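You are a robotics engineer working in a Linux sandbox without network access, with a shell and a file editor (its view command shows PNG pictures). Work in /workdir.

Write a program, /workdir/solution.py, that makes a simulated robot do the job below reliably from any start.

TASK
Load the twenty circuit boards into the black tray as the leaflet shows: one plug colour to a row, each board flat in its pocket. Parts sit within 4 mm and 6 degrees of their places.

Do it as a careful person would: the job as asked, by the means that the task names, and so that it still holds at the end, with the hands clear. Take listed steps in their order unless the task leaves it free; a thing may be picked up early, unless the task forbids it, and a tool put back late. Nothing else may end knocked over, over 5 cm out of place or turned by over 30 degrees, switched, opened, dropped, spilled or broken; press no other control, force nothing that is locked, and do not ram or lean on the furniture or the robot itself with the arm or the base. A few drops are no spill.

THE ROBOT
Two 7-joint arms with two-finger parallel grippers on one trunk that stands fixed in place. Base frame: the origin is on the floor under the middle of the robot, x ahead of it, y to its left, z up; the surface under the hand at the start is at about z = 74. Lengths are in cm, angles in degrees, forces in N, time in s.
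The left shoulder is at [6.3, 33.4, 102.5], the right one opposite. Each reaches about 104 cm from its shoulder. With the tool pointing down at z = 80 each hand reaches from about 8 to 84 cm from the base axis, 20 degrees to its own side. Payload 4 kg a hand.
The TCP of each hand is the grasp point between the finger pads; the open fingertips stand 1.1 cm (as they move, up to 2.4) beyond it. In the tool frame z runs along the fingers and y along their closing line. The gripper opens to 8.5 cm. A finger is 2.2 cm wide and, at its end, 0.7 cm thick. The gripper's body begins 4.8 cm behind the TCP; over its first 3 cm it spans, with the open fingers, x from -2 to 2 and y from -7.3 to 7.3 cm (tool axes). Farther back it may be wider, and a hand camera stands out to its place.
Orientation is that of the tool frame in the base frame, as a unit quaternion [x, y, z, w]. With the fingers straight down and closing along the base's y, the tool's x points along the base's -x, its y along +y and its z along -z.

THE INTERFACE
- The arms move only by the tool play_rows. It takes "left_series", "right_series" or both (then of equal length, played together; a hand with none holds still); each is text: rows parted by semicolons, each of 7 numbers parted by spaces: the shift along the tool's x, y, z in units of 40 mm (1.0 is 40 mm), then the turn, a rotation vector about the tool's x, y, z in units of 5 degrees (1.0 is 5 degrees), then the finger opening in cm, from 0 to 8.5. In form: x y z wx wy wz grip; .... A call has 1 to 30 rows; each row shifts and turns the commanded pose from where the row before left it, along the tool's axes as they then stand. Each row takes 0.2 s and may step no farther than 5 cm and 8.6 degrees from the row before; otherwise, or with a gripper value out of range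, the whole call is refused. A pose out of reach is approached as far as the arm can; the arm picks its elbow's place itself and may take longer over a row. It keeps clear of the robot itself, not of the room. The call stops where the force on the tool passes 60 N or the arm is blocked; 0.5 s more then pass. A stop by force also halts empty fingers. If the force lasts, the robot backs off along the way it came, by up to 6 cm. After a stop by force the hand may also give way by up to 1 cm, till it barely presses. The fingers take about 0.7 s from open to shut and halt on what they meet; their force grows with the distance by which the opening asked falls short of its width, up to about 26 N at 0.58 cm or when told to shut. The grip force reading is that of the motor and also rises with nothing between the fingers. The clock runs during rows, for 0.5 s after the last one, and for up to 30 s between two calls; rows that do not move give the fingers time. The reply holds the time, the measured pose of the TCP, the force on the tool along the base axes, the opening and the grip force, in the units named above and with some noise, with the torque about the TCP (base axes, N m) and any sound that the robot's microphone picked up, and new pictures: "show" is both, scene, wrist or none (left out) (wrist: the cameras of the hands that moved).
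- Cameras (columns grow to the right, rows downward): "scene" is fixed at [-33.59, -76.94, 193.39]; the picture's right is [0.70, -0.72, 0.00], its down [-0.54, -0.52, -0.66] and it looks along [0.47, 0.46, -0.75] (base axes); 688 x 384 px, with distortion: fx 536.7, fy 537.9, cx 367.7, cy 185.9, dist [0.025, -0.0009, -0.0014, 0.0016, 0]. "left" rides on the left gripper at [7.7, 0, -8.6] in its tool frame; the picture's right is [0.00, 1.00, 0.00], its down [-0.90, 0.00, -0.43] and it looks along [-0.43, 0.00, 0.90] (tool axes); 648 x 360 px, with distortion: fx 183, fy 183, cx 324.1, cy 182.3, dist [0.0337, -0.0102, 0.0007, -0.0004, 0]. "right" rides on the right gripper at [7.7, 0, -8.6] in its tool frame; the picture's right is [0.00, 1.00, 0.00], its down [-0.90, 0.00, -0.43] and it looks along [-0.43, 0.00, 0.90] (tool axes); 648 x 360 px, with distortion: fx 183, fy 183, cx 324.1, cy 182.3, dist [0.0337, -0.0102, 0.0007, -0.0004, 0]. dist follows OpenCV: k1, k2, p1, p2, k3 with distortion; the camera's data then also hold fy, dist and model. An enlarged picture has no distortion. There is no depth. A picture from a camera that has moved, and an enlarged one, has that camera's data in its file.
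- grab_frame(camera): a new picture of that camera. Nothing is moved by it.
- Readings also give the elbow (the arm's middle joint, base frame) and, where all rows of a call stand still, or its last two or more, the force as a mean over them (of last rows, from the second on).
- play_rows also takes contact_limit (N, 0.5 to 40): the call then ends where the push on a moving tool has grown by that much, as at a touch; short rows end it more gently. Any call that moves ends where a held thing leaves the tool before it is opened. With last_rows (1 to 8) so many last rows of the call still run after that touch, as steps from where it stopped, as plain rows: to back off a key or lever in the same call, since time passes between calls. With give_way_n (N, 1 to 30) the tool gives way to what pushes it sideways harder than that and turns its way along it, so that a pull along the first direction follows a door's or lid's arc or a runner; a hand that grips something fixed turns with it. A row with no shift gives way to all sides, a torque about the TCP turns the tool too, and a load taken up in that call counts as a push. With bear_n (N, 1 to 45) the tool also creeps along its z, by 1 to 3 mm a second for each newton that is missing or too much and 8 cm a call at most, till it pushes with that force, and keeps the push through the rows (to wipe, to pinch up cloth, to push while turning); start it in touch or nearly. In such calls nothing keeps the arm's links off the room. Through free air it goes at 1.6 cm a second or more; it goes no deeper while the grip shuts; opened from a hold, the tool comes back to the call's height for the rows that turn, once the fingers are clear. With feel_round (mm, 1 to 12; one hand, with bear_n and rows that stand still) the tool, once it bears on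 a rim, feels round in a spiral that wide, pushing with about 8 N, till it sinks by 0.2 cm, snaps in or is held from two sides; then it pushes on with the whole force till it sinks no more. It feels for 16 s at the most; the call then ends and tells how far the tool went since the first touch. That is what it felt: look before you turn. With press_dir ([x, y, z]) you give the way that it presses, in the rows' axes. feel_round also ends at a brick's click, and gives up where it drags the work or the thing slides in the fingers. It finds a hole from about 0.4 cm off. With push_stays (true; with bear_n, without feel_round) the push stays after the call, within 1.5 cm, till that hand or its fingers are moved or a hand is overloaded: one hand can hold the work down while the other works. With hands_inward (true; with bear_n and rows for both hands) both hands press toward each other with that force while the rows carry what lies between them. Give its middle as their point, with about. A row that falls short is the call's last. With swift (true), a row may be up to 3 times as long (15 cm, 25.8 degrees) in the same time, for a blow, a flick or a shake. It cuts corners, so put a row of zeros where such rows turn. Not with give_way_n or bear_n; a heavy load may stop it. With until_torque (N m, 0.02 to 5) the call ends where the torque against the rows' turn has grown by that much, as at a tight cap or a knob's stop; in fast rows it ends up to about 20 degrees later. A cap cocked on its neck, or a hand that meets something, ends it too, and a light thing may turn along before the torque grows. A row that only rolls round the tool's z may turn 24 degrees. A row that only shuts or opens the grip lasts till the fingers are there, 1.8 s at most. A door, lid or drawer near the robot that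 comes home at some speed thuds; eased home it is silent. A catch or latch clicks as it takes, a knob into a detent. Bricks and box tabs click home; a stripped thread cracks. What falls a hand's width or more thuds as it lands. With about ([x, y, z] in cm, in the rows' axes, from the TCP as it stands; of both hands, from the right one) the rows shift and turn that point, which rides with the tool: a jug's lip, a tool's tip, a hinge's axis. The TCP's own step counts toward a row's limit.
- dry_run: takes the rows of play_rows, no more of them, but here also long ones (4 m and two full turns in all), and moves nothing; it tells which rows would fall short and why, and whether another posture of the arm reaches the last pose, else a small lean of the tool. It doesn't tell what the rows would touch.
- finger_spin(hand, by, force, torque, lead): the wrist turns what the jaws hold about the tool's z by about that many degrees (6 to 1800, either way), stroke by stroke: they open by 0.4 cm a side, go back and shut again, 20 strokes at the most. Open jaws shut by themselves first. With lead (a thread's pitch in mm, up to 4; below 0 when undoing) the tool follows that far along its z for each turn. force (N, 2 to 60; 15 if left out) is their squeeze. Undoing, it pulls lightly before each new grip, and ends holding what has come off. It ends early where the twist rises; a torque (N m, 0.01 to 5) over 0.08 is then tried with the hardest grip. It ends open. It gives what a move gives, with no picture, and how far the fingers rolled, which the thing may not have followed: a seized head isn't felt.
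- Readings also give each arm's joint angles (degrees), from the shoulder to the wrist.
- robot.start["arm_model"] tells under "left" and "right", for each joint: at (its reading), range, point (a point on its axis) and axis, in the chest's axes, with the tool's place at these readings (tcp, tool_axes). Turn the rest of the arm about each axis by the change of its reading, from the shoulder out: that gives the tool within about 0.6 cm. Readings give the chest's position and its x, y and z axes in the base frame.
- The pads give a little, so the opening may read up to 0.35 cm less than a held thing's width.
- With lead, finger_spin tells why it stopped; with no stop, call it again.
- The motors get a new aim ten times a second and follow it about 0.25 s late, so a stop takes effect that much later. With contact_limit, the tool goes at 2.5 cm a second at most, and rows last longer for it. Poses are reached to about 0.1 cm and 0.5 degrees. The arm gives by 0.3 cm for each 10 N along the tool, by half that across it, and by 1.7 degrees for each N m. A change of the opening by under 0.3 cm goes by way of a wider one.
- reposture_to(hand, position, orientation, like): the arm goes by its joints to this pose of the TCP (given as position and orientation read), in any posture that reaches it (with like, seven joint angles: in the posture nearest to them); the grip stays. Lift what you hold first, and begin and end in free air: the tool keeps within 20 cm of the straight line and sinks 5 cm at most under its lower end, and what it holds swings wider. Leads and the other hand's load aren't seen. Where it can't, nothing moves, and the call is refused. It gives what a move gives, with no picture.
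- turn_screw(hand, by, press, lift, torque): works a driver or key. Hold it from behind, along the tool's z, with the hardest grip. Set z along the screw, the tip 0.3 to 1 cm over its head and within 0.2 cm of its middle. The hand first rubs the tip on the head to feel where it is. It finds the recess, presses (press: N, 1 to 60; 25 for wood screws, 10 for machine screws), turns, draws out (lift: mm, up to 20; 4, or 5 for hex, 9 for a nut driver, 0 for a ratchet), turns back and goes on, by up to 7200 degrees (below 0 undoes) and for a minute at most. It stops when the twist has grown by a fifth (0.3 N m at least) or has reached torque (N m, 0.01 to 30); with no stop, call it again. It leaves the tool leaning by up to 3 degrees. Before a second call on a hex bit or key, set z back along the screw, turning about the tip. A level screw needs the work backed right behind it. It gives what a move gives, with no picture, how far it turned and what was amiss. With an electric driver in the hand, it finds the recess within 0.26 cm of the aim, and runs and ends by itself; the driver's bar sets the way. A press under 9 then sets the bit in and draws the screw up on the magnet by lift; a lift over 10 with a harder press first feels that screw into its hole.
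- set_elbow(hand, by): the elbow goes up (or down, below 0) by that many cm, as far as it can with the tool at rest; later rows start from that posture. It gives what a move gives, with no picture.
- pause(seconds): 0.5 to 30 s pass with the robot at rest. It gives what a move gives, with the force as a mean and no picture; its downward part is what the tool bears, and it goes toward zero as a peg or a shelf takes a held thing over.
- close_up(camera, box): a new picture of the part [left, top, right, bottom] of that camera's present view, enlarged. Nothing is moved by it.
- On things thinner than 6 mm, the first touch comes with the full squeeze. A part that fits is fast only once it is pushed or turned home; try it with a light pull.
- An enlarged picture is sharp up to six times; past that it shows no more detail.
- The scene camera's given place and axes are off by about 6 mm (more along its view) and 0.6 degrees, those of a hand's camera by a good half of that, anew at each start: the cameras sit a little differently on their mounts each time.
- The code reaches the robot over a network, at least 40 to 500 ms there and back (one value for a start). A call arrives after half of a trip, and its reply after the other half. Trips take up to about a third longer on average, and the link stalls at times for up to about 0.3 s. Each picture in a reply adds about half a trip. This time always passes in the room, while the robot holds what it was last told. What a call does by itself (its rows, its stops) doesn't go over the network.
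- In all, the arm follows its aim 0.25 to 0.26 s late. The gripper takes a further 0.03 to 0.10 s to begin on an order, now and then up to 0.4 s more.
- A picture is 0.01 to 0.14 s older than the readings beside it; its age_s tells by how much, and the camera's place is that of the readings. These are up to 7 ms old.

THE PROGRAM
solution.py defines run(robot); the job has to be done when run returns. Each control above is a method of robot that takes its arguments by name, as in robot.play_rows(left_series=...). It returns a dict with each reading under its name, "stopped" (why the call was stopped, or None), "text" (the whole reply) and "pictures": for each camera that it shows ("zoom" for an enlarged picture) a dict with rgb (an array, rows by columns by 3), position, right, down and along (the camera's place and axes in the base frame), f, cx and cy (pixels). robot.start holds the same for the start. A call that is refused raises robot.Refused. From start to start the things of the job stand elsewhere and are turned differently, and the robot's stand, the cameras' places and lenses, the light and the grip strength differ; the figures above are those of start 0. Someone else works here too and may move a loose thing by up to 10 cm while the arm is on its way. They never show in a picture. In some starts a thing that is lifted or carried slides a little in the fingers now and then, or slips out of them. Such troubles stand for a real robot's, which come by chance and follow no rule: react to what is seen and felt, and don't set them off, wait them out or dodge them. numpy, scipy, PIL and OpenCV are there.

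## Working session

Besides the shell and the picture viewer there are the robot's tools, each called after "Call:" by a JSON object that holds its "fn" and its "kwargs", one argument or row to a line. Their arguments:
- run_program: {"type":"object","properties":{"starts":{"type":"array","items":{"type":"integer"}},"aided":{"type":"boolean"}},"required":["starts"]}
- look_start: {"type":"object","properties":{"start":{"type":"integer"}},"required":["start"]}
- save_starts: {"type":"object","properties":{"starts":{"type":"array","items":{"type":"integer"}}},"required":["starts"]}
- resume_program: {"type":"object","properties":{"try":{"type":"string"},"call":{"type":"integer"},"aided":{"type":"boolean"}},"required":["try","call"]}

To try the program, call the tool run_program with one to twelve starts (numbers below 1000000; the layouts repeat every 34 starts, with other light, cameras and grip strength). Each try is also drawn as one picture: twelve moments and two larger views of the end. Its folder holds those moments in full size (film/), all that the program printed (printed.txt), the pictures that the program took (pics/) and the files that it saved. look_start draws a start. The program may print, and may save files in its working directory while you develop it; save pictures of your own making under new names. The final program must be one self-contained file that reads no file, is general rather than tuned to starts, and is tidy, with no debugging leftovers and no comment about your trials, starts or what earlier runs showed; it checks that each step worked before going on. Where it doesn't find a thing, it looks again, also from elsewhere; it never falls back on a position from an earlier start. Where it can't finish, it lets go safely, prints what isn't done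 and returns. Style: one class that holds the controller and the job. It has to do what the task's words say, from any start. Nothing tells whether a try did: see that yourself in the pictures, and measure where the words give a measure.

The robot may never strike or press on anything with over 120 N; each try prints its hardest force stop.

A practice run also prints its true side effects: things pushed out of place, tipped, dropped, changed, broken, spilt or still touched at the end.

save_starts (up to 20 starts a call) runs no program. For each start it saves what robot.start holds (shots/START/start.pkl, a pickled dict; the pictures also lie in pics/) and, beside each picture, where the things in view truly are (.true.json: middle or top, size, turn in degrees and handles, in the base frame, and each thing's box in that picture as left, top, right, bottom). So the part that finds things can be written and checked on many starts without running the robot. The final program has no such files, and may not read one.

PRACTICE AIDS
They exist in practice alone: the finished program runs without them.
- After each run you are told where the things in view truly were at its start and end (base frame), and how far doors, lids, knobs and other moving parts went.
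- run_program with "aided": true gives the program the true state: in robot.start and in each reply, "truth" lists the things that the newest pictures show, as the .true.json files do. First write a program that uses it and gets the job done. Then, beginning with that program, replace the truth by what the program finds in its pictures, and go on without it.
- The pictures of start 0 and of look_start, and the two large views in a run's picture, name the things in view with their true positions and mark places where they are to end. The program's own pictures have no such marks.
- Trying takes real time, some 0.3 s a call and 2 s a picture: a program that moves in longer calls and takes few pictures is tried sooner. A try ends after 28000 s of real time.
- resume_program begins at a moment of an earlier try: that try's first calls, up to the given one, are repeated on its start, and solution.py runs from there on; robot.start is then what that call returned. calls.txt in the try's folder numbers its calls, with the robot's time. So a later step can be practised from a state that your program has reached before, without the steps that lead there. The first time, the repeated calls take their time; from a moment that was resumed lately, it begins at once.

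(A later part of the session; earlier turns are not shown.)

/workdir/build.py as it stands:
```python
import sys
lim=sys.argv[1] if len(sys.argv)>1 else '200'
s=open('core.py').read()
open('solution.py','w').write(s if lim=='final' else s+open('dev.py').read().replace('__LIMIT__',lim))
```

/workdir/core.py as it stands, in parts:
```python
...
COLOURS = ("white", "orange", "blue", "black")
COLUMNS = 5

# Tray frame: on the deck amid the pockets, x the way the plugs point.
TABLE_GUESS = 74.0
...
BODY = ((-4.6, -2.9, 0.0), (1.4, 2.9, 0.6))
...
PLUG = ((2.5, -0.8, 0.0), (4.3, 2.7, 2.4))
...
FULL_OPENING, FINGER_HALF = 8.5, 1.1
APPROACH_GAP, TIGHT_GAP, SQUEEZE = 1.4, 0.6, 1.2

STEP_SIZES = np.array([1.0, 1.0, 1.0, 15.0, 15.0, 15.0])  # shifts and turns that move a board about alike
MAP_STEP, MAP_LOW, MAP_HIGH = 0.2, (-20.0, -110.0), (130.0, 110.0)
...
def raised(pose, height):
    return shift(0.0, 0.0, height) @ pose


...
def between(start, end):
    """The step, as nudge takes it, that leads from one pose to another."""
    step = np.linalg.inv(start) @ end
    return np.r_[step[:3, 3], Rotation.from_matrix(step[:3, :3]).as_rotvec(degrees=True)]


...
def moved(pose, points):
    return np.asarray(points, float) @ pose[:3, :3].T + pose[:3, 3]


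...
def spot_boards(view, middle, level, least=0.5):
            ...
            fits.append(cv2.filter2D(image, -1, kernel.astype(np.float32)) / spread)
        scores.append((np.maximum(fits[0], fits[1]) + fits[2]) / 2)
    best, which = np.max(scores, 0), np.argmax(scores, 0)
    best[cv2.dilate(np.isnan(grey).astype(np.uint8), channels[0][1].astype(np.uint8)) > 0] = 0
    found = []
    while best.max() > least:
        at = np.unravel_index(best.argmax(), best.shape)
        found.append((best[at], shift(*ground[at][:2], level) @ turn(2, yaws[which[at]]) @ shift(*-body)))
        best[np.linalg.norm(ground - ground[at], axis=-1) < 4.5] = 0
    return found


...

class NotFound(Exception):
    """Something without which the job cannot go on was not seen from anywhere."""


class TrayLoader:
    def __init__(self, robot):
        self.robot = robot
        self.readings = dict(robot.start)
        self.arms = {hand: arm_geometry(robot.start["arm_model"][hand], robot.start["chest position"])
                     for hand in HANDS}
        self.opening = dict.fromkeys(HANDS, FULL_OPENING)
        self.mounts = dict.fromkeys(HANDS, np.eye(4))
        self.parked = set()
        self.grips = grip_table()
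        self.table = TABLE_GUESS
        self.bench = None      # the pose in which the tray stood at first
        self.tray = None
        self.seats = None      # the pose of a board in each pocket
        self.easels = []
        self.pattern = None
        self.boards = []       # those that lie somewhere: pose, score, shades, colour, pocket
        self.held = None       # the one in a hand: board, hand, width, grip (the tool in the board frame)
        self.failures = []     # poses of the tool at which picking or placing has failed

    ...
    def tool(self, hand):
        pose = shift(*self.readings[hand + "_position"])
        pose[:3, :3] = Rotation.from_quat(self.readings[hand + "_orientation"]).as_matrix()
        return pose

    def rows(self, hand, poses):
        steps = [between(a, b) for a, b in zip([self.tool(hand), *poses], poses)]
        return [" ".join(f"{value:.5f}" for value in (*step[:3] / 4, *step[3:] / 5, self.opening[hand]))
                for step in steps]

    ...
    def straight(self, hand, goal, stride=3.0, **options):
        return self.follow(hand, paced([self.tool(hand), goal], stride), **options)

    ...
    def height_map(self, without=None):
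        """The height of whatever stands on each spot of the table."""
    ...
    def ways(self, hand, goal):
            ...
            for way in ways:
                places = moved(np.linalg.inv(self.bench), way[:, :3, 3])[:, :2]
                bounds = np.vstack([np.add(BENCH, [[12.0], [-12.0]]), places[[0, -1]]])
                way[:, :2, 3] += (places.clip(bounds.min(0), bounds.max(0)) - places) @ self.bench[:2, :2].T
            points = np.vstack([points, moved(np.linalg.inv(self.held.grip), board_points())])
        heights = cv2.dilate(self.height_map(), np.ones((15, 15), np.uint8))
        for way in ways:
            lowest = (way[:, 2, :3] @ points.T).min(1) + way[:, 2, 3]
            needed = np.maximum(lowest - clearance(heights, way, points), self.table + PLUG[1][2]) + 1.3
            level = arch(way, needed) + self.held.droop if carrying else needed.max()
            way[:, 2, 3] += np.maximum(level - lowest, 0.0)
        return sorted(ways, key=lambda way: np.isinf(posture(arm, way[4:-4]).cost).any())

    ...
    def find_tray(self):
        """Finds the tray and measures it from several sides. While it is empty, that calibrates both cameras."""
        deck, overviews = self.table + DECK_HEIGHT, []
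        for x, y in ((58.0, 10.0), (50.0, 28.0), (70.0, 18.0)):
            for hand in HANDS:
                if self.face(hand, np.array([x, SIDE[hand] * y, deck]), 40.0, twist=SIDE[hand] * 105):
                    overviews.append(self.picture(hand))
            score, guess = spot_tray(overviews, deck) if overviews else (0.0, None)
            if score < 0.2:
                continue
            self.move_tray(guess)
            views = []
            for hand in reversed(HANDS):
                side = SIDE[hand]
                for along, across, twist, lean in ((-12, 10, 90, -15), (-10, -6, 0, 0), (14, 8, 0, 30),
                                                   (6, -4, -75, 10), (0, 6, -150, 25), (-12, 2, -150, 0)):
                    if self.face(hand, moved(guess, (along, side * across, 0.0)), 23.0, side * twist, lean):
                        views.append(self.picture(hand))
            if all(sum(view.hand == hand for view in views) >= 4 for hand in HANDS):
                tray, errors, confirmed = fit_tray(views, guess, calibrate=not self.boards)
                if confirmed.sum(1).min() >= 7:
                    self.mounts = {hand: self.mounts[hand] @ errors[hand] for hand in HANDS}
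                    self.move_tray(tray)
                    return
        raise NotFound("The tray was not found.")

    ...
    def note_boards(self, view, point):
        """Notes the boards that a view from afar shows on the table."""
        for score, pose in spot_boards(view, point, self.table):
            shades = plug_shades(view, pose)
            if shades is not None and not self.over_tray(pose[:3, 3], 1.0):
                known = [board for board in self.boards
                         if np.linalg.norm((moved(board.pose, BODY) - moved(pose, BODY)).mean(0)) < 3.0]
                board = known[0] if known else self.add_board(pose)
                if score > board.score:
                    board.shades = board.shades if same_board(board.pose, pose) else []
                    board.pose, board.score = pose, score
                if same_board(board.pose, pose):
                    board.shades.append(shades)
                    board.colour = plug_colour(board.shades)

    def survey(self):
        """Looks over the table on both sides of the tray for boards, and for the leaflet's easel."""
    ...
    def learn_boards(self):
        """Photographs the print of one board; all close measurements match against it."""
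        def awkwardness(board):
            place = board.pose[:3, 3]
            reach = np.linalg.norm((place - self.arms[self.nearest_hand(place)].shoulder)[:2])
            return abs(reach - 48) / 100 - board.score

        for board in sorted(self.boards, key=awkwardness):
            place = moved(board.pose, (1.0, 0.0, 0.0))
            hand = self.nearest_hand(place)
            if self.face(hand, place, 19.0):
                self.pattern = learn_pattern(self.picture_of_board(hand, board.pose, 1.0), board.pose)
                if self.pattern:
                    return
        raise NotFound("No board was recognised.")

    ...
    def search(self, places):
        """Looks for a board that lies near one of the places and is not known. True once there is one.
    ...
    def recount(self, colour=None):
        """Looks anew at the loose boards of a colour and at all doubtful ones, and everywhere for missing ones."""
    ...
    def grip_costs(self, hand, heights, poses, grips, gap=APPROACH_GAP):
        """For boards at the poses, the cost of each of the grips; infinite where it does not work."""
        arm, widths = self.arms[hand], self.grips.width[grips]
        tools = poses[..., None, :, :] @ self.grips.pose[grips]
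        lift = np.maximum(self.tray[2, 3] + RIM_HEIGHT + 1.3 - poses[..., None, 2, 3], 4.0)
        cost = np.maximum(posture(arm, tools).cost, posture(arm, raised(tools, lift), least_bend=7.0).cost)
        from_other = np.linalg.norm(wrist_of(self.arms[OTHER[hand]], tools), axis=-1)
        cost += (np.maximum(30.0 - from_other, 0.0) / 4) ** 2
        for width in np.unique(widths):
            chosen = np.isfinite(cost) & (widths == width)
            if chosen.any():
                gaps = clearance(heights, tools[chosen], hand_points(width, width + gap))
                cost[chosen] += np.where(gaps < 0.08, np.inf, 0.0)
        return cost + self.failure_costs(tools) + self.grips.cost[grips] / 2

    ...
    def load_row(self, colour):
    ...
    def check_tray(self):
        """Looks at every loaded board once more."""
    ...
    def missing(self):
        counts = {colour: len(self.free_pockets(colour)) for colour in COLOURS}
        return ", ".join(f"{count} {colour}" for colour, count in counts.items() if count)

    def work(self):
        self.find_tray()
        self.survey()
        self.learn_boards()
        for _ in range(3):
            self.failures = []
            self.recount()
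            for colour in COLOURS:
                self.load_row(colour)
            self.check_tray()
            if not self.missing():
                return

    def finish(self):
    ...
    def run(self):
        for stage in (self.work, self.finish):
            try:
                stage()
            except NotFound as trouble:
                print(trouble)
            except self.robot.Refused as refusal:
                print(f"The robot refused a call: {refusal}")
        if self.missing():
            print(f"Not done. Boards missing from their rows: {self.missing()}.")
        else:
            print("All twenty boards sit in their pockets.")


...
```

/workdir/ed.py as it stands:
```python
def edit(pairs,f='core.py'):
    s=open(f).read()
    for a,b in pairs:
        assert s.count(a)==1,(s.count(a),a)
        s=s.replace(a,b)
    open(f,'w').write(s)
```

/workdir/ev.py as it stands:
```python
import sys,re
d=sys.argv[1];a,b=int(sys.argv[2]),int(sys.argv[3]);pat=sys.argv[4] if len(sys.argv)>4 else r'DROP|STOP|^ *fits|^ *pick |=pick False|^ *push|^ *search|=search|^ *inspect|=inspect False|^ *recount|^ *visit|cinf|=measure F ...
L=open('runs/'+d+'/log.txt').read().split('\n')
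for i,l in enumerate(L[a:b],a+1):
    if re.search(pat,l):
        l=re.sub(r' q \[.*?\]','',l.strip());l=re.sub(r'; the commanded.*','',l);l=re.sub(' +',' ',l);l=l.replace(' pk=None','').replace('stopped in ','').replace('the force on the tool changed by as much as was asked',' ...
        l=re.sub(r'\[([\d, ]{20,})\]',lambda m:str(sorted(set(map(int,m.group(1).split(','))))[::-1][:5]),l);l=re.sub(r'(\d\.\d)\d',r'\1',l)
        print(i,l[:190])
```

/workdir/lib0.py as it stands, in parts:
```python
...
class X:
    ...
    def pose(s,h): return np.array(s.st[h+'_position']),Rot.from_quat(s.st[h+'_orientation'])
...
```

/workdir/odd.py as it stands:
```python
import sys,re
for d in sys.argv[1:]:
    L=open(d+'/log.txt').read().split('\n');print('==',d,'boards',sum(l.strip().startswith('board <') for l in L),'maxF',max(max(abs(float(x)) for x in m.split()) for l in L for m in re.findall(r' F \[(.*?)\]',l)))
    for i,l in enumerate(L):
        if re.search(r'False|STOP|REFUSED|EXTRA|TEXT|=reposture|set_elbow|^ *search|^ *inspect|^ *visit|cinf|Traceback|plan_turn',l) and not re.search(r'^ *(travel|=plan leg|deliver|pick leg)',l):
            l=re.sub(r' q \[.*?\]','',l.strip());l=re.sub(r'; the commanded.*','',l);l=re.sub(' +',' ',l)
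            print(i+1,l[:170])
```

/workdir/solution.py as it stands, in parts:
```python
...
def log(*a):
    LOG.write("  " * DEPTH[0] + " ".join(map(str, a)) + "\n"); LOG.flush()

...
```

```bash
cd /workdir && for s in 104 228; do grep "^ *board " runs/026_start$s/log.txt | awk '$NF<0.62 || /P\((4[123]|3[789])\./' | cut -c1-100; done; grep -h -A14 "DROP pivot" runs/026_start3/log.txt | grep "DROP\|dgrip" | cut -c1-150; python3 ev.py 026_start104 735 760 . | cut -c1-150
```

```text
  board <black P(41.44 29.64 74.08 y6.0 t0.0) pk=None> 0.75
  board <orange P(32.64 17.04 74.08 y6.0 t0.0) pk=None> 0.59
  board <white P(34.84 -38.09 74.08 y-6.0 t0.0) pk=None> 0.60
  board <white P(43.39 -51.67 74.08 y156.0 t0.0) pk=None> 0.71
  board <orange P(39.24 -63.09 74.08 y-6.0 t0.0) pk=None> 0.73
  board <white P(41.59 -51.62 74.08 y-54.0 t0.0) pk=None> 0.52
  board <black P(26.98 -64.31 74.08 y-132.0 t0.0) pk=None> 0.61
  board <orange P(30.12 32.20 74.15 y96.0 t0.0) pk=None> 0.59
  board <black P(29.09 45.22 74.15 y-60.0 t0.0) pk=None> 0.61
  board <white P(39.17 -36.69 74.15 y-162.0 t0.0) pk=None> 0.64
  board <blue P(26.23 -37.49 74.15 y-54.0 t0.0) pk=None> 0.58
  board <white P(37.41 -37.49 74.15 y-18.0 t0.0) pk=None> 0.51
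  board <black P(28.95 -50.70 74.15 y126.0 t0.0) pk=None> 0.58
  DROP pivot 55.779532536215186
      =measure_held True P(81.85 10.23 81.39 y0.0 t0.3) dgrip [ 0.05 -0.03 -0.06 -0.07  0.3   0.08]
  DROP pivot 42.7561179713263
      =measure_held True P(81.63 2.84 81.37 y0.4 t0.2) dgrip [-0.01  0.05  0.02  0.25 -0.01  0.03]
  DROP pivot 54.86710255400229
      =measure_held True P(70.45 -4.53 81.14 y0.2 t2.1) dgrip [ 0.01  0.09 -0.11  0.36 -1.83  0.1 ]
  DROP pivot 44.293385024034556
      =measure_held True P(70.72 24.74 81.46 y-0.1 t0.1) dgrip [ 0.16  0.    0.03  0.29 -0.04 -0.09]
  DROP pivot 49.640986845543914
      =measure_held True P(71.00 17.32 81.45 y0.3 t0.5) dgrip [ 0.12 -0.08 -0.02  0.34 -0.07  0.11]
736 measure right <orange P(27.9 31.0 74.0 y-29.5 t0.0)>
737 fits view100 [43] P(27.9 31.0 74.1 y-29.4 t0.1)
738 =measure True <orange P(27.8 31.0 74.0 y-29.4 t0.1)>
739 #379 t709.7 play_rows right rows2 [31.5 29.8 81.4] F [-0.3 -0.7 -0.6] o 4.9 g 0.1
740 settle right T(31.5 30.1 79.4 y150.6 t10.1) [[0.0,0.0,2.0]] 0.1
741 #380 t711.4 play_rows right rows4 [31.5 30.2 79.5] F [ 0.4 -0.6 0.1] o 4.9 g 0.1
742 #381 t713.3 play_rows right rows1 [31.4 29.9 79.4] F [ 0.1 -0.5 -0.2] o 4.9 g 0.1
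743 =settle True
744 feel_to right T(31.5 30.1 77.6 y150.6 t10.1)
745 #382 t716.2 play_rows right rows6 [31.6 30.1 77.7] F [ 0.7 -0.1 -0.3] o 4.9 g 0.0
746 =feel_to True
747 #383 t717.9 play_rows right rows2 [31.6 30.1 77.7] F [ 0.5 0.3 -1. ] o 3.5 g 39.4
748 #384 t720.0 play_rows right rows5 [31.4 30.2 80.7] F [-1.2 -0.7 0.4] o 2.3 g 0.1
749 measure_held
750 =measure_held False
751 release 1.4
752 #385 t721.7 play_rows right rows2 [31.4 30.2 80.7] F [0.3 0.8 0.2] o 4.9 g 0.0
753 #386 t723.6 play_rows right rows4 [31.5 30.2 84.7] F [-0.2 -0.5 -0.6] o 4.9 g 0.0
754 #387 t725.4 play_rows right rows2 [31.5 30.2 84.6] F [ 0.6 1.3 -0.2] o 8.5 g 0.0
755 measure right <orange P(27.8 31.0 74.0 y-29.4 t0.1)>
756 fits view101 [43] P(27.8 31.1 74.1 y-29.0 t0.1)
757 =measure True <orange P(27.8 31.1 74.0 y-29.0 t0.0)>
758 visit <orange P(27.8 31.1 74.0 y-29.0 t0.0)>
759 travel right T(38.1 -60.0 100.0 y140.0 t0.0)
760 #390 t733.4 play_rows right rows28 [ 37.9 -60.1 100.4] F [ 0.1 -0.5 0.1] o 8.5 g 0.1
```

```bash
cd /workdir && python3 ev.py 026_start3 459 470 . | cut -c1-150; python3 ev.py 026_start3 686 692 . | cut -c1-150;  grep -h -A14 "DROP pivot" runs/026_start{104,228}/log.txt | grep "dgrip" | cut -c1-150
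```

```text
460 DROP pivot 55.79532536215186
461 deliver leg<c1.1 <white P(49.9 -20.7 74.0 y-68.1 t0.0)> left g62(side2 lean25 var0) -> P(81.9 10.0 77.5 y0.1 t0.0) pk=True>
462 insert P(16.8 -0.0 -1.0 y0.0 t0.0)
463 travel left T(84.7 10.9 85.1 y179.6 t24.7)
464 #248 t364.7 play_rows left rows18 [84.5 11.1 85.1 ] F [ 0.2 -0.8 -0.2] o 3.5 g 42.4
465 =travel True
466 measure_held
467 fits view66 [36] P(81.8 10.2 81.3 y0.0 t0.3)
468 =measure_held True P(81.8 10.2 81.3 y0.0 t0.3) dgrip [ 0.0 -0.0 -0.0 -0.0 0.3 0.0]
469 TRAYFIT view67 n1 [0.0 0.0 0.0] local [0.0 0.0] sum 12.0 min 0.0
470 feel_to left T(84.7 10.9 82.8 y179.5 t25.0)
687 DROP pivot 54.8710255400229
688 deliver leg<c0.2 <orange P(51.6 -50.7 74.0 y-79.5 t0.0)> right g9(side0 lean-10 var0) -> P(70.6 -4.6 77.5 y0.1 t0.0) pk=True>
689 insert P(5.6 -14.7 -1.0 y-0.0 t0.0)
690 travel right T(73.8 -3.7 85.1 y0.1 t9.9)
691 #344 t501.4 play_rows right rows20 [73.6 -3.6 84.8] F [-0.5 -0.7 -0.2] o 3.4 g 42.2
692 =travel True
      =measure_held True P(71.73 -24.44 81.55 y0.0 t0.2) dgrip [ 0.02  0.06 -0.03  0.15 -0.16 -0.2 ]
      =measure_held True P(71.93 -2.26 81.03 y-0.3 t6.9) dgrip [ 0.3   0.05 -0.42  0.02 -6.61 -0.12]
      =measure_held True P(60.34 -10.01 81.60 y0.2 t0.1) dgrip [-0.04  0.04  0.01  0.07 -0.05  0.02]
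      =measure_held True P(71.93 19.34 81.09 y-0.3 t0.5) dgrip [-0.08 -0.02 -0.   -0.14  0.06 -0.09]
      =measure_held True P(71.92 -9.78 81.30 y0.3 t3.3) dgrip [ 0.03  0.08 -0.21  0.15 -3.35  0.42]
      =measure_held True P(60.66 -9.85 81.65 y-0.1 t0.4) dgrip [ 0.    0.02 -0.04  0.24 -0.29  0.08]
```

```bash
cd /workdir && python3 - <<'E'
from ed import edit
edit([
('''(moved(board.pose, BODY) - moved(pose, BODY)).mean(0)) < 3.0]''','''(moved(board.pose, BODY) - moved(pose, BODY)).mean(0)) < 5.3]'''),
('''        best[np.linalg.norm(ground - ground[at], axis=-1) < 4.5] = 0''','''        best[np.linalg.norm(ground - ground[at], axis=-1) < 5.3] = 0'''),
],f='core.py')
E
cat > exp5.py <<'E'

class Dev(Dev):
    """Practice only: the board hangs steeply in the fingers while the program takes it to be level."""
    last = None
    def pick(self, leg):
        seated = sum(b.pocket is not None for b in self.boards)
        G = self.grips
        if not (leg.to_pocket and seated != self.last and leg.grip < 92 and leg.grip // 23 in (0, 2)):
            return super().pick(leg)
        self.last = seated
        want = G.pose[leg.grip]
        cand = np.flatnonzero((G.width == G.width[leg.grip]) & (G.pose[:, :3, 1] @ want[:3, 1] > 0.999) & ((np.arange(len(G.width)) < 92) | (G.kind >= 92)))
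        cost = self.grip_costs(leg.hand, self.height_map(without=leg.board), leg.board.pose, cand)
        cand = cand[np.isfinite(cost)]
        if not len(cand): return super().pick(leg)
        steep = cand[G.pose[cand, 0, 2].argmin()]
        log("DROP swing", between(want, G.pose[steep])[3:])
        if not super().pick(SimpleNamespace(**{**vars(leg), "grip": steep, "gap": APPROACH_GAP})): return False
        self.straight(leg.hand, raised(self.tool(leg.hand), 5.0))
        self.straight(leg.hand, raised(leg.board.pose, 8.0) @ want)
        self.held.grip, self.held.in_view = want, True
        return True
E
python3 build.py 16 && cat exp5.py >> solution.py
```

```text
(no output)
```

Call:
{"fn": "run_program", "kwargs": {
  "starts": [104,228]
}}

```text
start 104: the program ran to its end; ended at 956 s after 504 calls; force stops 0; side effects: none; picture: runs/027_start104/film.png
truly, at the start (base frame, cm): white-plug board middle [63.6, -66.3, 75.1], turned -119.0 degrees; white-plug board middle [70.7, -52.8, 75.1], turned -152.0 degrees; white-plug board middle [34.9, -38.1, 75.1], turned -93.0 degrees; white-plug board middle [67.2, 19.1, 75.1], turned -112.0 degrees; white-plug board middle [43.4, -51.8, 75.1], turned 69.0 degrees; orange-plug board middle [75.3, -39.3, 75.1], turned -109.0 degrees; orange-plug board middle [32.7, 17.0, 75.1], turned -86.0 degrees; orange-plug board middle [27.7, 34.0, 75.1], turned -83.0 degrees; orange-plug board middle [44.9, 56.2, 75.1], turned -171.0 degrees; orange-plug board middle [39.4, -63.1, 75.1], turned -95.0 degrees; blue-plug board middle [52.1, 21.7, 75.2], turned 17.0 degrees; blue-plug board middle [55.8, -37.9, 75.2], turned -116.0 degrees; blue-plug board middle [80.5, 20.1, 75.2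], turned 103.0 degrees; blue-plug board middle [55.3, -49.2, 75.2], turned -169.0 degrees; blue-plug board middle [31.3, -50.3, 75.2], turned 104.0 degrees; black-plug board middle [27.1, -64.3, 75.2], turned 135.0 degrees
truly, at the end (base frame, cm): white-plug board middle [72.2, -9.8, 78.2], turned -90.0 degrees; white-plug board middle [72.1, -2.3, 78.2], turned -90.0 degrees; white-plug board middle [72.1, -24.5, 78.2], turned -90.0 degrees; white-plug board middle [72.0, 4.9, 78.2], turned -90.0 degrees; white-plug board middle [72.1, -17.2, 78.2], turned -90.0 degrees; orange-plug board middle [60.9, -17.1, 78.2], turned -90.0 degrees; orange-plug board middle [32.7, 17.0, 75.1], turned -86.0 degrees; orange-plug board middle [60.8, -9.8, 78.2], turned -90.0 degrees; orange-plug board middle [44.9, 56.2, 75.1], turned -171.0 degrees; orange-plug board middle [60.9, -24.5, 78.2], turned -89.0 degrees; blue-plug board middle [52.1, 21.7, 75.2], turned 17.0 degrees; blue-plug board middle [55.8, -37.9, 75.2], turned -116.0 degrees; blue-plug board middle [80.5, 20.1, 75.2], turned 103.0 degrees; blue-plug board middle [62.0, -56.2, 75.2], turned -168.0 degrees; blue-plug board middle [31.3, -50.3, 75.2], turned 104.0 degrees; black-plug board middle [27.1, -64.3, 75.2], turned 135.0 degrees
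limit
picks 17 calls 504 pics 124 sim 956 real 594 cpu 75

start 228: the program ran to its end; ended at 799 s after 482 calls; force stops 0; side effects: none; picture: runs/027_start228/film.png
truly, at the start (base frame, cm): white-plug board middle [62.1, -55.7, 75.1], turned 131.0 degrees; white-plug board middle [45.6, -25.8, 75.1], turned 166.0 degrees; white-plug board middle [30.5, -23.1, 75.1], turned 148.0 degrees; white-plug board middle [66.8, 35.9, 75.1], turned 1.0 degrees; white-plug board middle [39.0, -36.8, 75.1], turned 106.0 degrees; orange-plug board middle [70.3, -25.5, 75.1], turned 66.0 degrees; orange-plug board middle [30.2, 32.3, 75.1], turned 3.0 degrees; orange-plug board middle [40.6, 33.4, 75.1], turned -52.0 degrees; orange-plug board middle [31.6, 61.9, 75.1], turned 161.0 degrees; orange-plug board middle [45.2, -48.1, 75.1], turned -89.0 degrees; blue-plug board middle [46.7, 58.7, 75.2], turned -78.0 degrees; blue-plug board middle [57.3, -25.1, 75.2], turned 104.0 degrees; blue-plug board middle [59.8, 65.3, 75.2], turned 81.0 degrees; blue-plug board middle [60.4, -38.1, 75.2], turned 165.0 degrees; blue-plug board middle [26.3, -37.5, 75.2], turned -146.0 degrees; black-plug board middle [28.9, -50.8, 75.2], turned 38.0 degrees
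truly, at the end (base frame, cm): white-plug board middle [72.2, -2.3, 78.2], turned -90.0 degrees; white-plug board middle [72.1, 5.2, 78.2], turned -90.0 degrees; white-plug board middle [72.4, -9.3, 78.2], turned -90.0 degrees; white-plug board middle [72.1, 19.8, 78.2], turned -90.0 degrees; white-plug board middle [72.2, 12.6, 78.2], turned -90.0 degrees; orange-plug board middle [60.8, -2.2, 78.2], turned -90.0 degrees; orange-plug board middle [25.2, 37.6, 75.1], turned 2.0 degrees; orange-plug board middle [40.6, 33.4, 75.1], turned -52.0 degrees; orange-plug board middle [31.6, 61.9, 75.1], turned 161.0 degrees; orange-plug board middle [60.8, -9.5, 78.2], turned -90.0 degrees; blue-plug board middle [46.7, 58.7, 75.2], turned -78.0 degrees; blue-plug board middle [57.3, -25.1, 75.2], turned 104.0 degrees; blue-plug board middle [59.8, 65.3, 75.2], turned 81.0 degrees; blue-plug board middle [60.4, -38.1, 75.2], turned 165.0 degrees; blue-plug board middle [26.3, -37.5, 75.2], turned -146.0 degrees; black-plug board middle [28.9, -50.8, 75.2], turned 38.0 degrees
limit
picks 17 calls 482 pics 111 sim 798 real 539 cpu 72
```

```bash
cd /workdir && for s in 104 228; do echo == $s; python3 ev.py 027_start$s 130 9999 'DROP|STOP|=measure_held False|=lay_down|^ *search|^ *find_tray|=plan_turn|dgrip \[.*[ -][1-9]\d\.|e\+01' | cut -c1-125; python3 odd.py runs/027_start$s | head -1; done
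```

```text
== 104
167 DROP swing [ 0. 20. 0.]
194 #136 t267.7 play_rows left rows25 [74.3 8.3 86.7] F [ 0.8 0.8 -0.4] o 2.3 g 0.1 STOP row 20 (left hand): the held thing l
199 search [[71.7 6.6 83.0] [67.3 19.1 74.0]]
255 =lay_down True
390 DROP swing [ 0. 35. 0.]
431 =measure_held False
450 =measure_held False
451 =lay_down False
469 search [[ 44.0 -48.3 74.2]]
494 =plan_turn leg<c5.8 <white T(43.8 -57.3 75.8 y-86.0 t12.3)> right g2074(side2 lean-35 var22) -> P(45.0 -47.3 77.1 y-120.0
524 =lay_down True
596 DROP swing [ -0. -10. 0.]
630 =measure_held False
638 =measure_held True P(44.2 -48.7 84.4 y-90.1 t10.2) dgrip [ 0.4 -0. -0.2 -0.1 -10.2 -0.2]
643 =lay_down True
714 DROP swing [ 0. 15. 0.]
748 =measure_held False
760 =measure_held False
761 =lay_down False
779 search [[ 44.2 -48.1 73.9]]
806 =plan_turn leg<c5.8 <white T(44.2 -57.3 75.7 y-86.5 t12.2)> right g2074(side2 lean-35 var22) -> P(45.0 -47.3 77.1 y-120.0
837 =lay_down True
975 DROP swing [ 0. 10. 0.]
1007 =measure_held True P(61.5 -17.0 81.0 y0.9 t10.4) dgrip [ 0.5 0.0 -0.4 0.2 -10.5 0.9]
1084 DROP swing [ 0. 15. 0.]
== runs/027_start104 boards 20 maxF 12.6
== 228
218 DROP swing [ 0. 35. 0.]
245 #157 t247.2 play_rows left rows19 [ 43.4 -14.0 86.2 ] F [0.1 0.6 1.5] o 2.3 g 0.0 STOP row 16 (left hand): the held thing
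250 search arr(3, 3)
332 DROP swing [ 0. 20. 0.]
373 =measure_held False
386 =measure_held False
387 =lay_down False
389 #219 t360.7 play_rows right rows22 [ 35.5 -32.5 80.5] F [ 0.5 -0.2 -0.8] o 3.4 g 44.2 STOP row 18 (right hand): touch
406 search [[ 37.8 -34.6 76.8]]
426 =plan_turn leg<c5.5 <white T(34.1 -27.3 75.8 y140.1 t12.0)> right g2074(side2 lean-35 var22) -> P(36.1 -24.3 77.2 y-60.0 
457 =lay_down True
531 DROP swing [0. 0. 0.]
588 DROP swing [ 0. -65. 0.]
616 =measure_held False
694 DROP swing [ 0. 40. 0.]
722 #360 t587.2 play_rows right rows26 [ 63.3 -10.1 86.7] F [ 0.6 -1. -0.3] o 2.1 g 0.1 STOP row 21 (right hand): the held th
727 search arr(4, 3)
746 =plan_turn leg<c6.5 <orange T(67.9 -11.3 81.4 y-101.5 t24.4)> right g2277(side3 lean-55 var24) -> P(43.8 -25.5 77.2 y120.
777 =lay_down True
849 DROP swing [ 0. 35. 0.]
876 #425 t700.9 play_rows right rows30 [64.9 -6.7 85.4] F [ 0. 0.6 -0.9] o 2.3 g 0.1 STOP row 23 (right hand): the held thing
881 search arr(3, 3)
900 =plan_turn leg<c6.7 <orange T(68.7 -13.2 81.7 y-76.1 t32.9)> right g2431(side1 lean25 var26) -> P(44.2 -26.2 76.0 y120.0 
931 =lay_down True
== runs/027_start228 boards 20 maxF 29.3
```

```bash
cd /workdir && cat > t31.py <<'E'
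import glob,re,sys,numpy as np
for f in sorted(sum((glob.glob('runs/%s*/log.txt'%p) for p in sys.argv[1:]),[])):
    L=open(f).read().split('\n'); ty=None; t0=0; last=None; pick=None
    for i,l in enumerate(L):
        m=re.match(r' *tray P\((\S+) (\S+)',l)
        if m: ty=float(m.group(2))
        m=re.match(r' *pick leg<\S+ <\w+ [PT]\((\S+) (\S+).*side(\d)',l)
        if m: pick=m; held=False
        m=re.search(r'#\d+ t(\S+) play_rows \w+ rows(\d+) \[(.*?)\] F \[(.*?)\] o (\S+) g (\S+)',l)
        if m and pick:
            g=float(m.group(6))
            if g>10 and not held: held=True; t0=float(m.group(1))
            elif held and g<3:
                held=False
                if 'release' in L[i-1]: continue
                nxt=next((re.search(r'fits view\d+ \[.*?\] ([PT])\((\S+) (\S+) (\S+) \S+ t(\S+)\)',k) for k in L[i:] if re.search(r'fits view\d+ \[.*?\] [PT]',k)),None)
                p=np.array(m.group(3).split(),float)
                print(f[5:-8],'dt %.1f'%(float(m.group(1))-t0),'side',pick.group(3),'from %.0f'%(abs(float(pick.group(2))-ty)-21),'tool %.0f z %.0f'%(abs(p[1]-ty)-21,p[2]),'found %.0f'%(abs(float(nxt.group(3))-ty)-21),nxt.group(1),nxt.group(5))
E
python3 t31.py 012 013 016 017 019 025
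```

```text
012_start0 dt 5.2 side 0 from 11 tool 0 z 87 found 11 P 0.2
012_start0 dt 1.7 side 0 from 36 tool 33 z 80 found 36 P 0.2
012_start3 dt 6.6 side 0 from 19 tool 8 z 87 found 13 P 0.3
013_start16 dt 6.9 side 2 from 10 tool -5 z 85 found -6 P 0.6
013_start22 dt 16.9 side 0 from 9 tool -13 z 83 found -6 P 0.3
013_start22 dt 6.8 side 0 from 37 tool 3 z 86 found 23 P 0.3
013_start22 dt 6.7 side 0 from 37 tool 8 z 87 found 22 P 96.4
013_start22 dt 5.4 side 1 from 22 tool 20 z 81 found 21 P 99.4
013_start4 dt 2.0 side 0 from 24 tool 25 z 80 found 24 P 0.2
013_start4 dt 5.6 side 0 from 20 tool 19 z 86 found 23 P 0.2
013_start8 dt 6.9 side 0 from 36 tool -1 z 86 found 7 P 0.1
013_start8 dt 1.6 side 0 from 35 tool 38 z 81 found 35 P 0.3
013_start8 dt 1.6 side 0 from 24 tool 27 z 81 found 24 P 0.3
016_start20 dt 1.6 side 0 from 35 tool 32 z 81 found 35 P 0.3
016_start20 dt 6.2 side 0 from 38 tool 22 z 82 found 30 P 0.7
016_start21 dt 4.8 side 0 from 23 tool -4 z 87 found 11 P 26.0
016_start21 dt 6.4 side 0 from 38 tool 10 z 86 found 6 P 0.2
016_start21 dt 6.0 side 0 from 13 tool 2 z 86 found 9 P 0.3
016_start21 dt 4.7 side 0 from 22 tool 10 z 86 found 18 P 1.1
016_start24 dt 7.9 side 0 from 39 tool -6 z 86 found -7 P 0.3
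016_start24 dt 9.6 side 0 from 22 tool -20 z 83 found -14 P 0.1
016_start24 dt 9.8 side 0 from 9 tool -7 z 87 found -5 P 0.4
016_start24 dt 5.4 side 0 from 35 tool 24 z 82 found 32 P 0.5
016_start24 dt 5.5 side 3 from 19 tool -2 z 87 found 12 P 0.4
016_start24 dt 6.2 side 0 from 12 tool 6 z 86 found 13 P 0.6
016_start25 dt 6.2 side 0 from 38 tool 28 z 81 found 36 P 0.4
017_start24 dt 18.1 side 0 from 27 tool -7 z 82 found -6 P 0.1
017_start24 dt 1.8 side 0 from 7 tool 10 z 81 found 7 P 0.1
017_start24 dt 7.4 side 0 from 15 tool 5 z 86 found 11 P 0.5
017_start27 dt 7.5 side 0 from 21 tool 2 z 87 found 5 P 0.3
017_start27 dt 5.7 side 0 from 33 tool 19 z 82 found 31 P 0.2
017_start27 dt 11.1 side 0 from 15 tool -5 z 83 found -6 P 1.3
017_start30 dt 8.4 side 0 from 36 tool -7 z 85 found -6 P 0.4
017_start30 dt 4.0 side 0 from 40 tool 33 z 82 found 38 P 0.6
017_start32 dt 5.0 side 0 from 37 tool 25 z 81 found 33 P 5.0
017_start33 dt 1.7 side 0 from 33 tool 34 z 81 found 33 P 0.3
017_start33 dt 1.7 side 2 from 33 tool 34 z 81 found 33 P 0.3
017_start33 dt 7.3 side 0 from 10 tool -13 z 85 found -21 P 15.6
019_start104 dt 5.8 side 0 from 18 tool 3 z 86 found 13 P 4.5
019_start104 dt 8.1 side 0 from 30 tool 7 z 87 found 8 P 0.5
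019_start108 dt 6.3 side 0 from 24 tool 4 z 86 found 10 P 0.3
019_start108 dt 9.5 side 0 from 20 tool -14 z 82 found -14 P 1.3
019_start117 dt 7.8 side 0 from 31 tool 3 z 87 found 6 P 0.2
019_start117 dt 4.2 side 0 from 10 tool 7 z 86 found 12 P 0.5
019_start122 dt 12.2 side 0 from 10 tool 8 z 87 found 5 P 0.4
019_start122 dt 2.0 side 0 from 35 tool 33 z 81 found 35 P 0.2
019_start126 dt 9.1 side 0 from 35 tool 2 z 87 found 4 P 0.5
025_start287 dt 1.7 side 0 from 25 tool 24 z 81 found 25 P 0.5
025_start287 dt 1.8 side 0 from 36 tool 39 z 80 found 36 P 16.4
025_start287 dt 1.7 side 0 from 31 tool 30 z 81 found 31 P 0.0
025_start287 dt 5.3 side 0 from 13 tool -2 z 87 found 6 P 0.8
```

```bash
cd /workdir && grep -h REFUSED runs/0[12]*/log.txt | sed 's/^ *#[0-9]* //' | cut -c1-110 | sort | uniq -c; cat > e12.py <<'E'
from ed import edit
edit([
('''class NotFound(Exception):
    """Something without which the job cannot go on was not seen from anywhere."""


''',''),
('''        raise NotFound("The tray was not found.")''','''        raise RuntimeError("the tray was not found")'''),
('''        raise NotFound("No board was recognised.")''','''        raise RuntimeError("no board was recognised")'''),
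('''self.table + PLUG[1][2]) + 1.3''','''self.table + PLUG[1][2]) + HEADROOM'''),
('''RIM_HEIGHT + 1.3 - poses''','''RIM_HEIGHT + HEADROOM - poses'''),
('''APPROACH_GAP, TIGHT_GAP, SQUEEZE = 1.4, 0.6, 1.2
''','''APPROACH_GAP, TIGHT_GAP, SQUEEZE = 1.4, 0.6, 1.2
HEADROOM = 1.8                   # under the hand and its load on the way
'''),
('''    def work(self):
        self.find_tray()
        self.survey()
        self.learn_boards()
        for _ in range(3):
            self.failures = []
            self.recount()
            for colour in COLOURS:
                self.load_row(colour)
            self.check_tray()
            if not self.missing():
                return
''','''    def work(self):
        """One round of the job: finds what is not known yet, loads row after row, and checks the tray."""
        if self.pattern is None:
            self.find_tray()
            self.survey()
            self.learn_boards()
        self.failures = []
        self.recount()
        for colour in COLOURS:
            self.load_row(colour)
        self.check_tray()
'''),
('''        for stage in (self.work, self.finish):
            try:
                stage()
            except NotFound as trouble:
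                print(trouble)
            except self.robot.Refused as refusal:
                print(f"The robot refused a call: {refusal}")
        if self.missing():
            print(f"Not done. Boards missing from their rows: {self.missing()}.")
        else:
            print("All twenty boards sit in their pockets.")
''','''        for _ in range(ROUNDS):
            for stage in (self.work, self.finish):
                try:
                    stage()
                except (RuntimeError, self.robot.Refused) as trouble:
                    print(f"Interrupted: {trouble}")
            if not self.missing():
                print("All twenty boards sit in their pockets.")
                return
        print(f"Not done. Boards missing from their rows: {self.missing()}.")
'''),
('''COLUMNS = 5
''','''COLUMNS = 5
ROUNDS = 3
'''),
('''        self.held = None       # the one in a hand: board, hand, width, grip (the tool in the board frame)
''','''        self.held = None       # the one in a hand: board, hand, width, grip (the tool in its frame), in_view, droop
'''),
],f='core.py')
E
python3 e12.py; awk 'length>120' core.py; python3 - <<'E'
import re,ast
s=open('/workdir/core.py').read(); t=ast.parse(s)
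names=[n.name for n in ast.walk(t) if isinstance(n,ast.FunctionDef)]+[x.id for n in t.body if isinstance(n,ast.Assign) for x in ast.walk(n.targets[0]) if isinstance(x,ast.Name)]
print([n for n in names if len(re.findall(r'\b'+n+r'\b',s))<2])
for f in ast.walk(t):
    if isinstance(f,ast.FunctionDef):
        st={x.id for x in ast.walk(f) if isinstance(x,ast.Name) and isinstance(x.ctx,ast.Store)}|{a.arg for a in f.args.args}
        ld={x.id for x in ast.walk(f) if isinstance(x,ast.Name) and isinstance(x.ctx,ast.Load)}
        if st-ld-{'_'}: print(f.name,st-ld-{'_'})
E
sed -n '/def measure_held/,/def standoff/p;/def insert/,/def back_off/p' core.py
```

```text
      3 reposture_to REFUSED it found no way there; nothing moved
['__init__']
free_at {'self'}
    def measure_held(self):
        """Finds how the board sits in the fingers, if the grip shows it to the camera.

        False if it is gone, or has swung out of sight; then it is taken to hang down."""
        held = self.held
        if not (self.holding() and held.in_view):
            return self.holding()
        tool, view = self.tool(held.hand), self.picture_of_board(held.hand, self.held_pose())
        pivot = shift(0.0, 0.0, fingertip(held.width) - 0.5)
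        for swing in (0.0, 25.0, -25.0, 50.0, -50.0):
            guess = tool @ pivot @ turn(1, swing) @ np.linalg.inv(held.grip @ pivot)
            pose = fit_board(view, self.pattern, guess)
            if pose is not None and np.linalg.norm(moved(pose, PLUG).mean(0) - (tool @ pivot)[:3, 3]) < 2.2:
                held.grip, held.droop = np.linalg.inv(pose) @ tool, 0.0
                return True
        held.droop = HANGING
        return False

    def room_at(self, poses):
        """How far the hand would stay above everything with the held board at each of the poses."""
        held = self.held
        return clearance(self.height_map(), poses @ held.grip, hand_points(held.width, held.width + TIGHT_GAP))

    def standoff(self, pose, direction):
    def insert(self, entry):
        """Lines the held board up over a pose in the tray frame and lowers it. False if it did not go in."""
        held, hand, deck = self.held, self.held.hand, self.tray[2, 3]
        if not (self.go(hand, raised(self.tray @ entry, 4.0) @ held.grip) and self.measure_held()):
            return False
        tray_seen = self.track_tray(self.picture(hand, WIDE_VIEW))
        goal, room = self.tray @ entry @ held.grip, self.room_at(self.tray @ entry)
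        level = raised(goal, -entry[2, 3])
        if not (room > -ENTRY_HEIGHT
                and (self.straight(hand, raised(level, 1.3)) if tray_seen else self.feel_to(hand, raised(level, 0.6)))
                and self.settle(hand, raised(level, 0.4), moved(np.linalg.inv(held.grip), BOARD_CORNERS), 0.09)):
            return False
        self.feel_to(hand, raised(goal, max(0.15 - room, 0.05 - ENTRY_HEIGHT)))
        return self.measure_held() and moved(self.held_pose(), BOARD_CORNERS)[:, 2].max() < deck - 0.2

    def lay_down(self, pose):
        """Sets the held board down gently at a pose. False if it did not get there."""
        held, hand = self.held, self.held.hand
        if not (self.go(hand, raised(pose, 3.0 + held.droop) @ held.grip) and self.measure_held()
                and self.room_at(pose) > -1.0 and self.straight(hand, raised(pose, 1.5) @ held.grip)):
            return False
        self.feel_to(hand, pose @ held.grip)
        return self.holding()

    def lower_held(self):
        """Lowers the held board right where it is, until it touches."""
        hand = self.held.hand
        self.feel_to(hand, raised(self.tool(hand), self.table - moved(self.held_pose(), board_points())[:, 2].min()))

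    def lay_aside(self):
        """Sets the held board down at a free place nearby that suits the grip, or else where it came from."""
        held = self.held
        places = self.resting_places(self.height_map(), on_deck=False)
        cost = (posture(self.arms[held.hand], places @ held.grip).cost + np.where(self.room_at(places) < 0.0, np.inf, 0)
                + np.linalg.norm(places[:, :3, 3] - self.bench[:3, 3], axis=1) / 10
                + 2.0 * ~self.free_at(self.height_map(), places, 4.0))
        if not self.lay_down(places[cost.argmin()] if np.isfinite(cost).any() else held.board.pose) and self.holding():
            self.lower_held()

    def deliver(self, leg):
        """Carries the held board to the leg's target, or else aside, and lets go. Searches for it if it is lost."""
        hand, origin, entry = leg.hand, leg.board.pose, np.linalg.inv(self.tray) @ leg.target
        for x, y in ((0.0, 0.0), (0.0, 0.0), (-0.12, 0.12), (0.12, -0.12), (-0.12, -0.12), (0.12, 0.12)):
            done = self.insert(entry @ shift(x, y, 0.0)) if leg.to_pocket else self.lay_down(leg.target)
            askew = not done and (self.held.droop or self.room_at(leg.target) < -ENTRY_HEIGHT)
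            if done or askew or not self.holding():
                break
        if self.holding() and not done:
            self.failures.append(leg.target @ self.grips.pose[self.grips.kind[leg.grip]])
            self.lay_aside()
        if self.holding():
            self.release(TIGHT_GAP if leg.to_pocket else APPROACH_GAP)
            if leg.to_pocket and not (done or askew):
                self.find_tray()
            return
        last = self.held_pose()[:3, 3]
        self.held = None
        self.back_off(hand, UP)
        self.search(np.linspace(last, origin[:3, 3], int(np.linalg.norm(last - origin[:3, 3]) / 16) + 2))

    def back_off(self, hand, direction):
```

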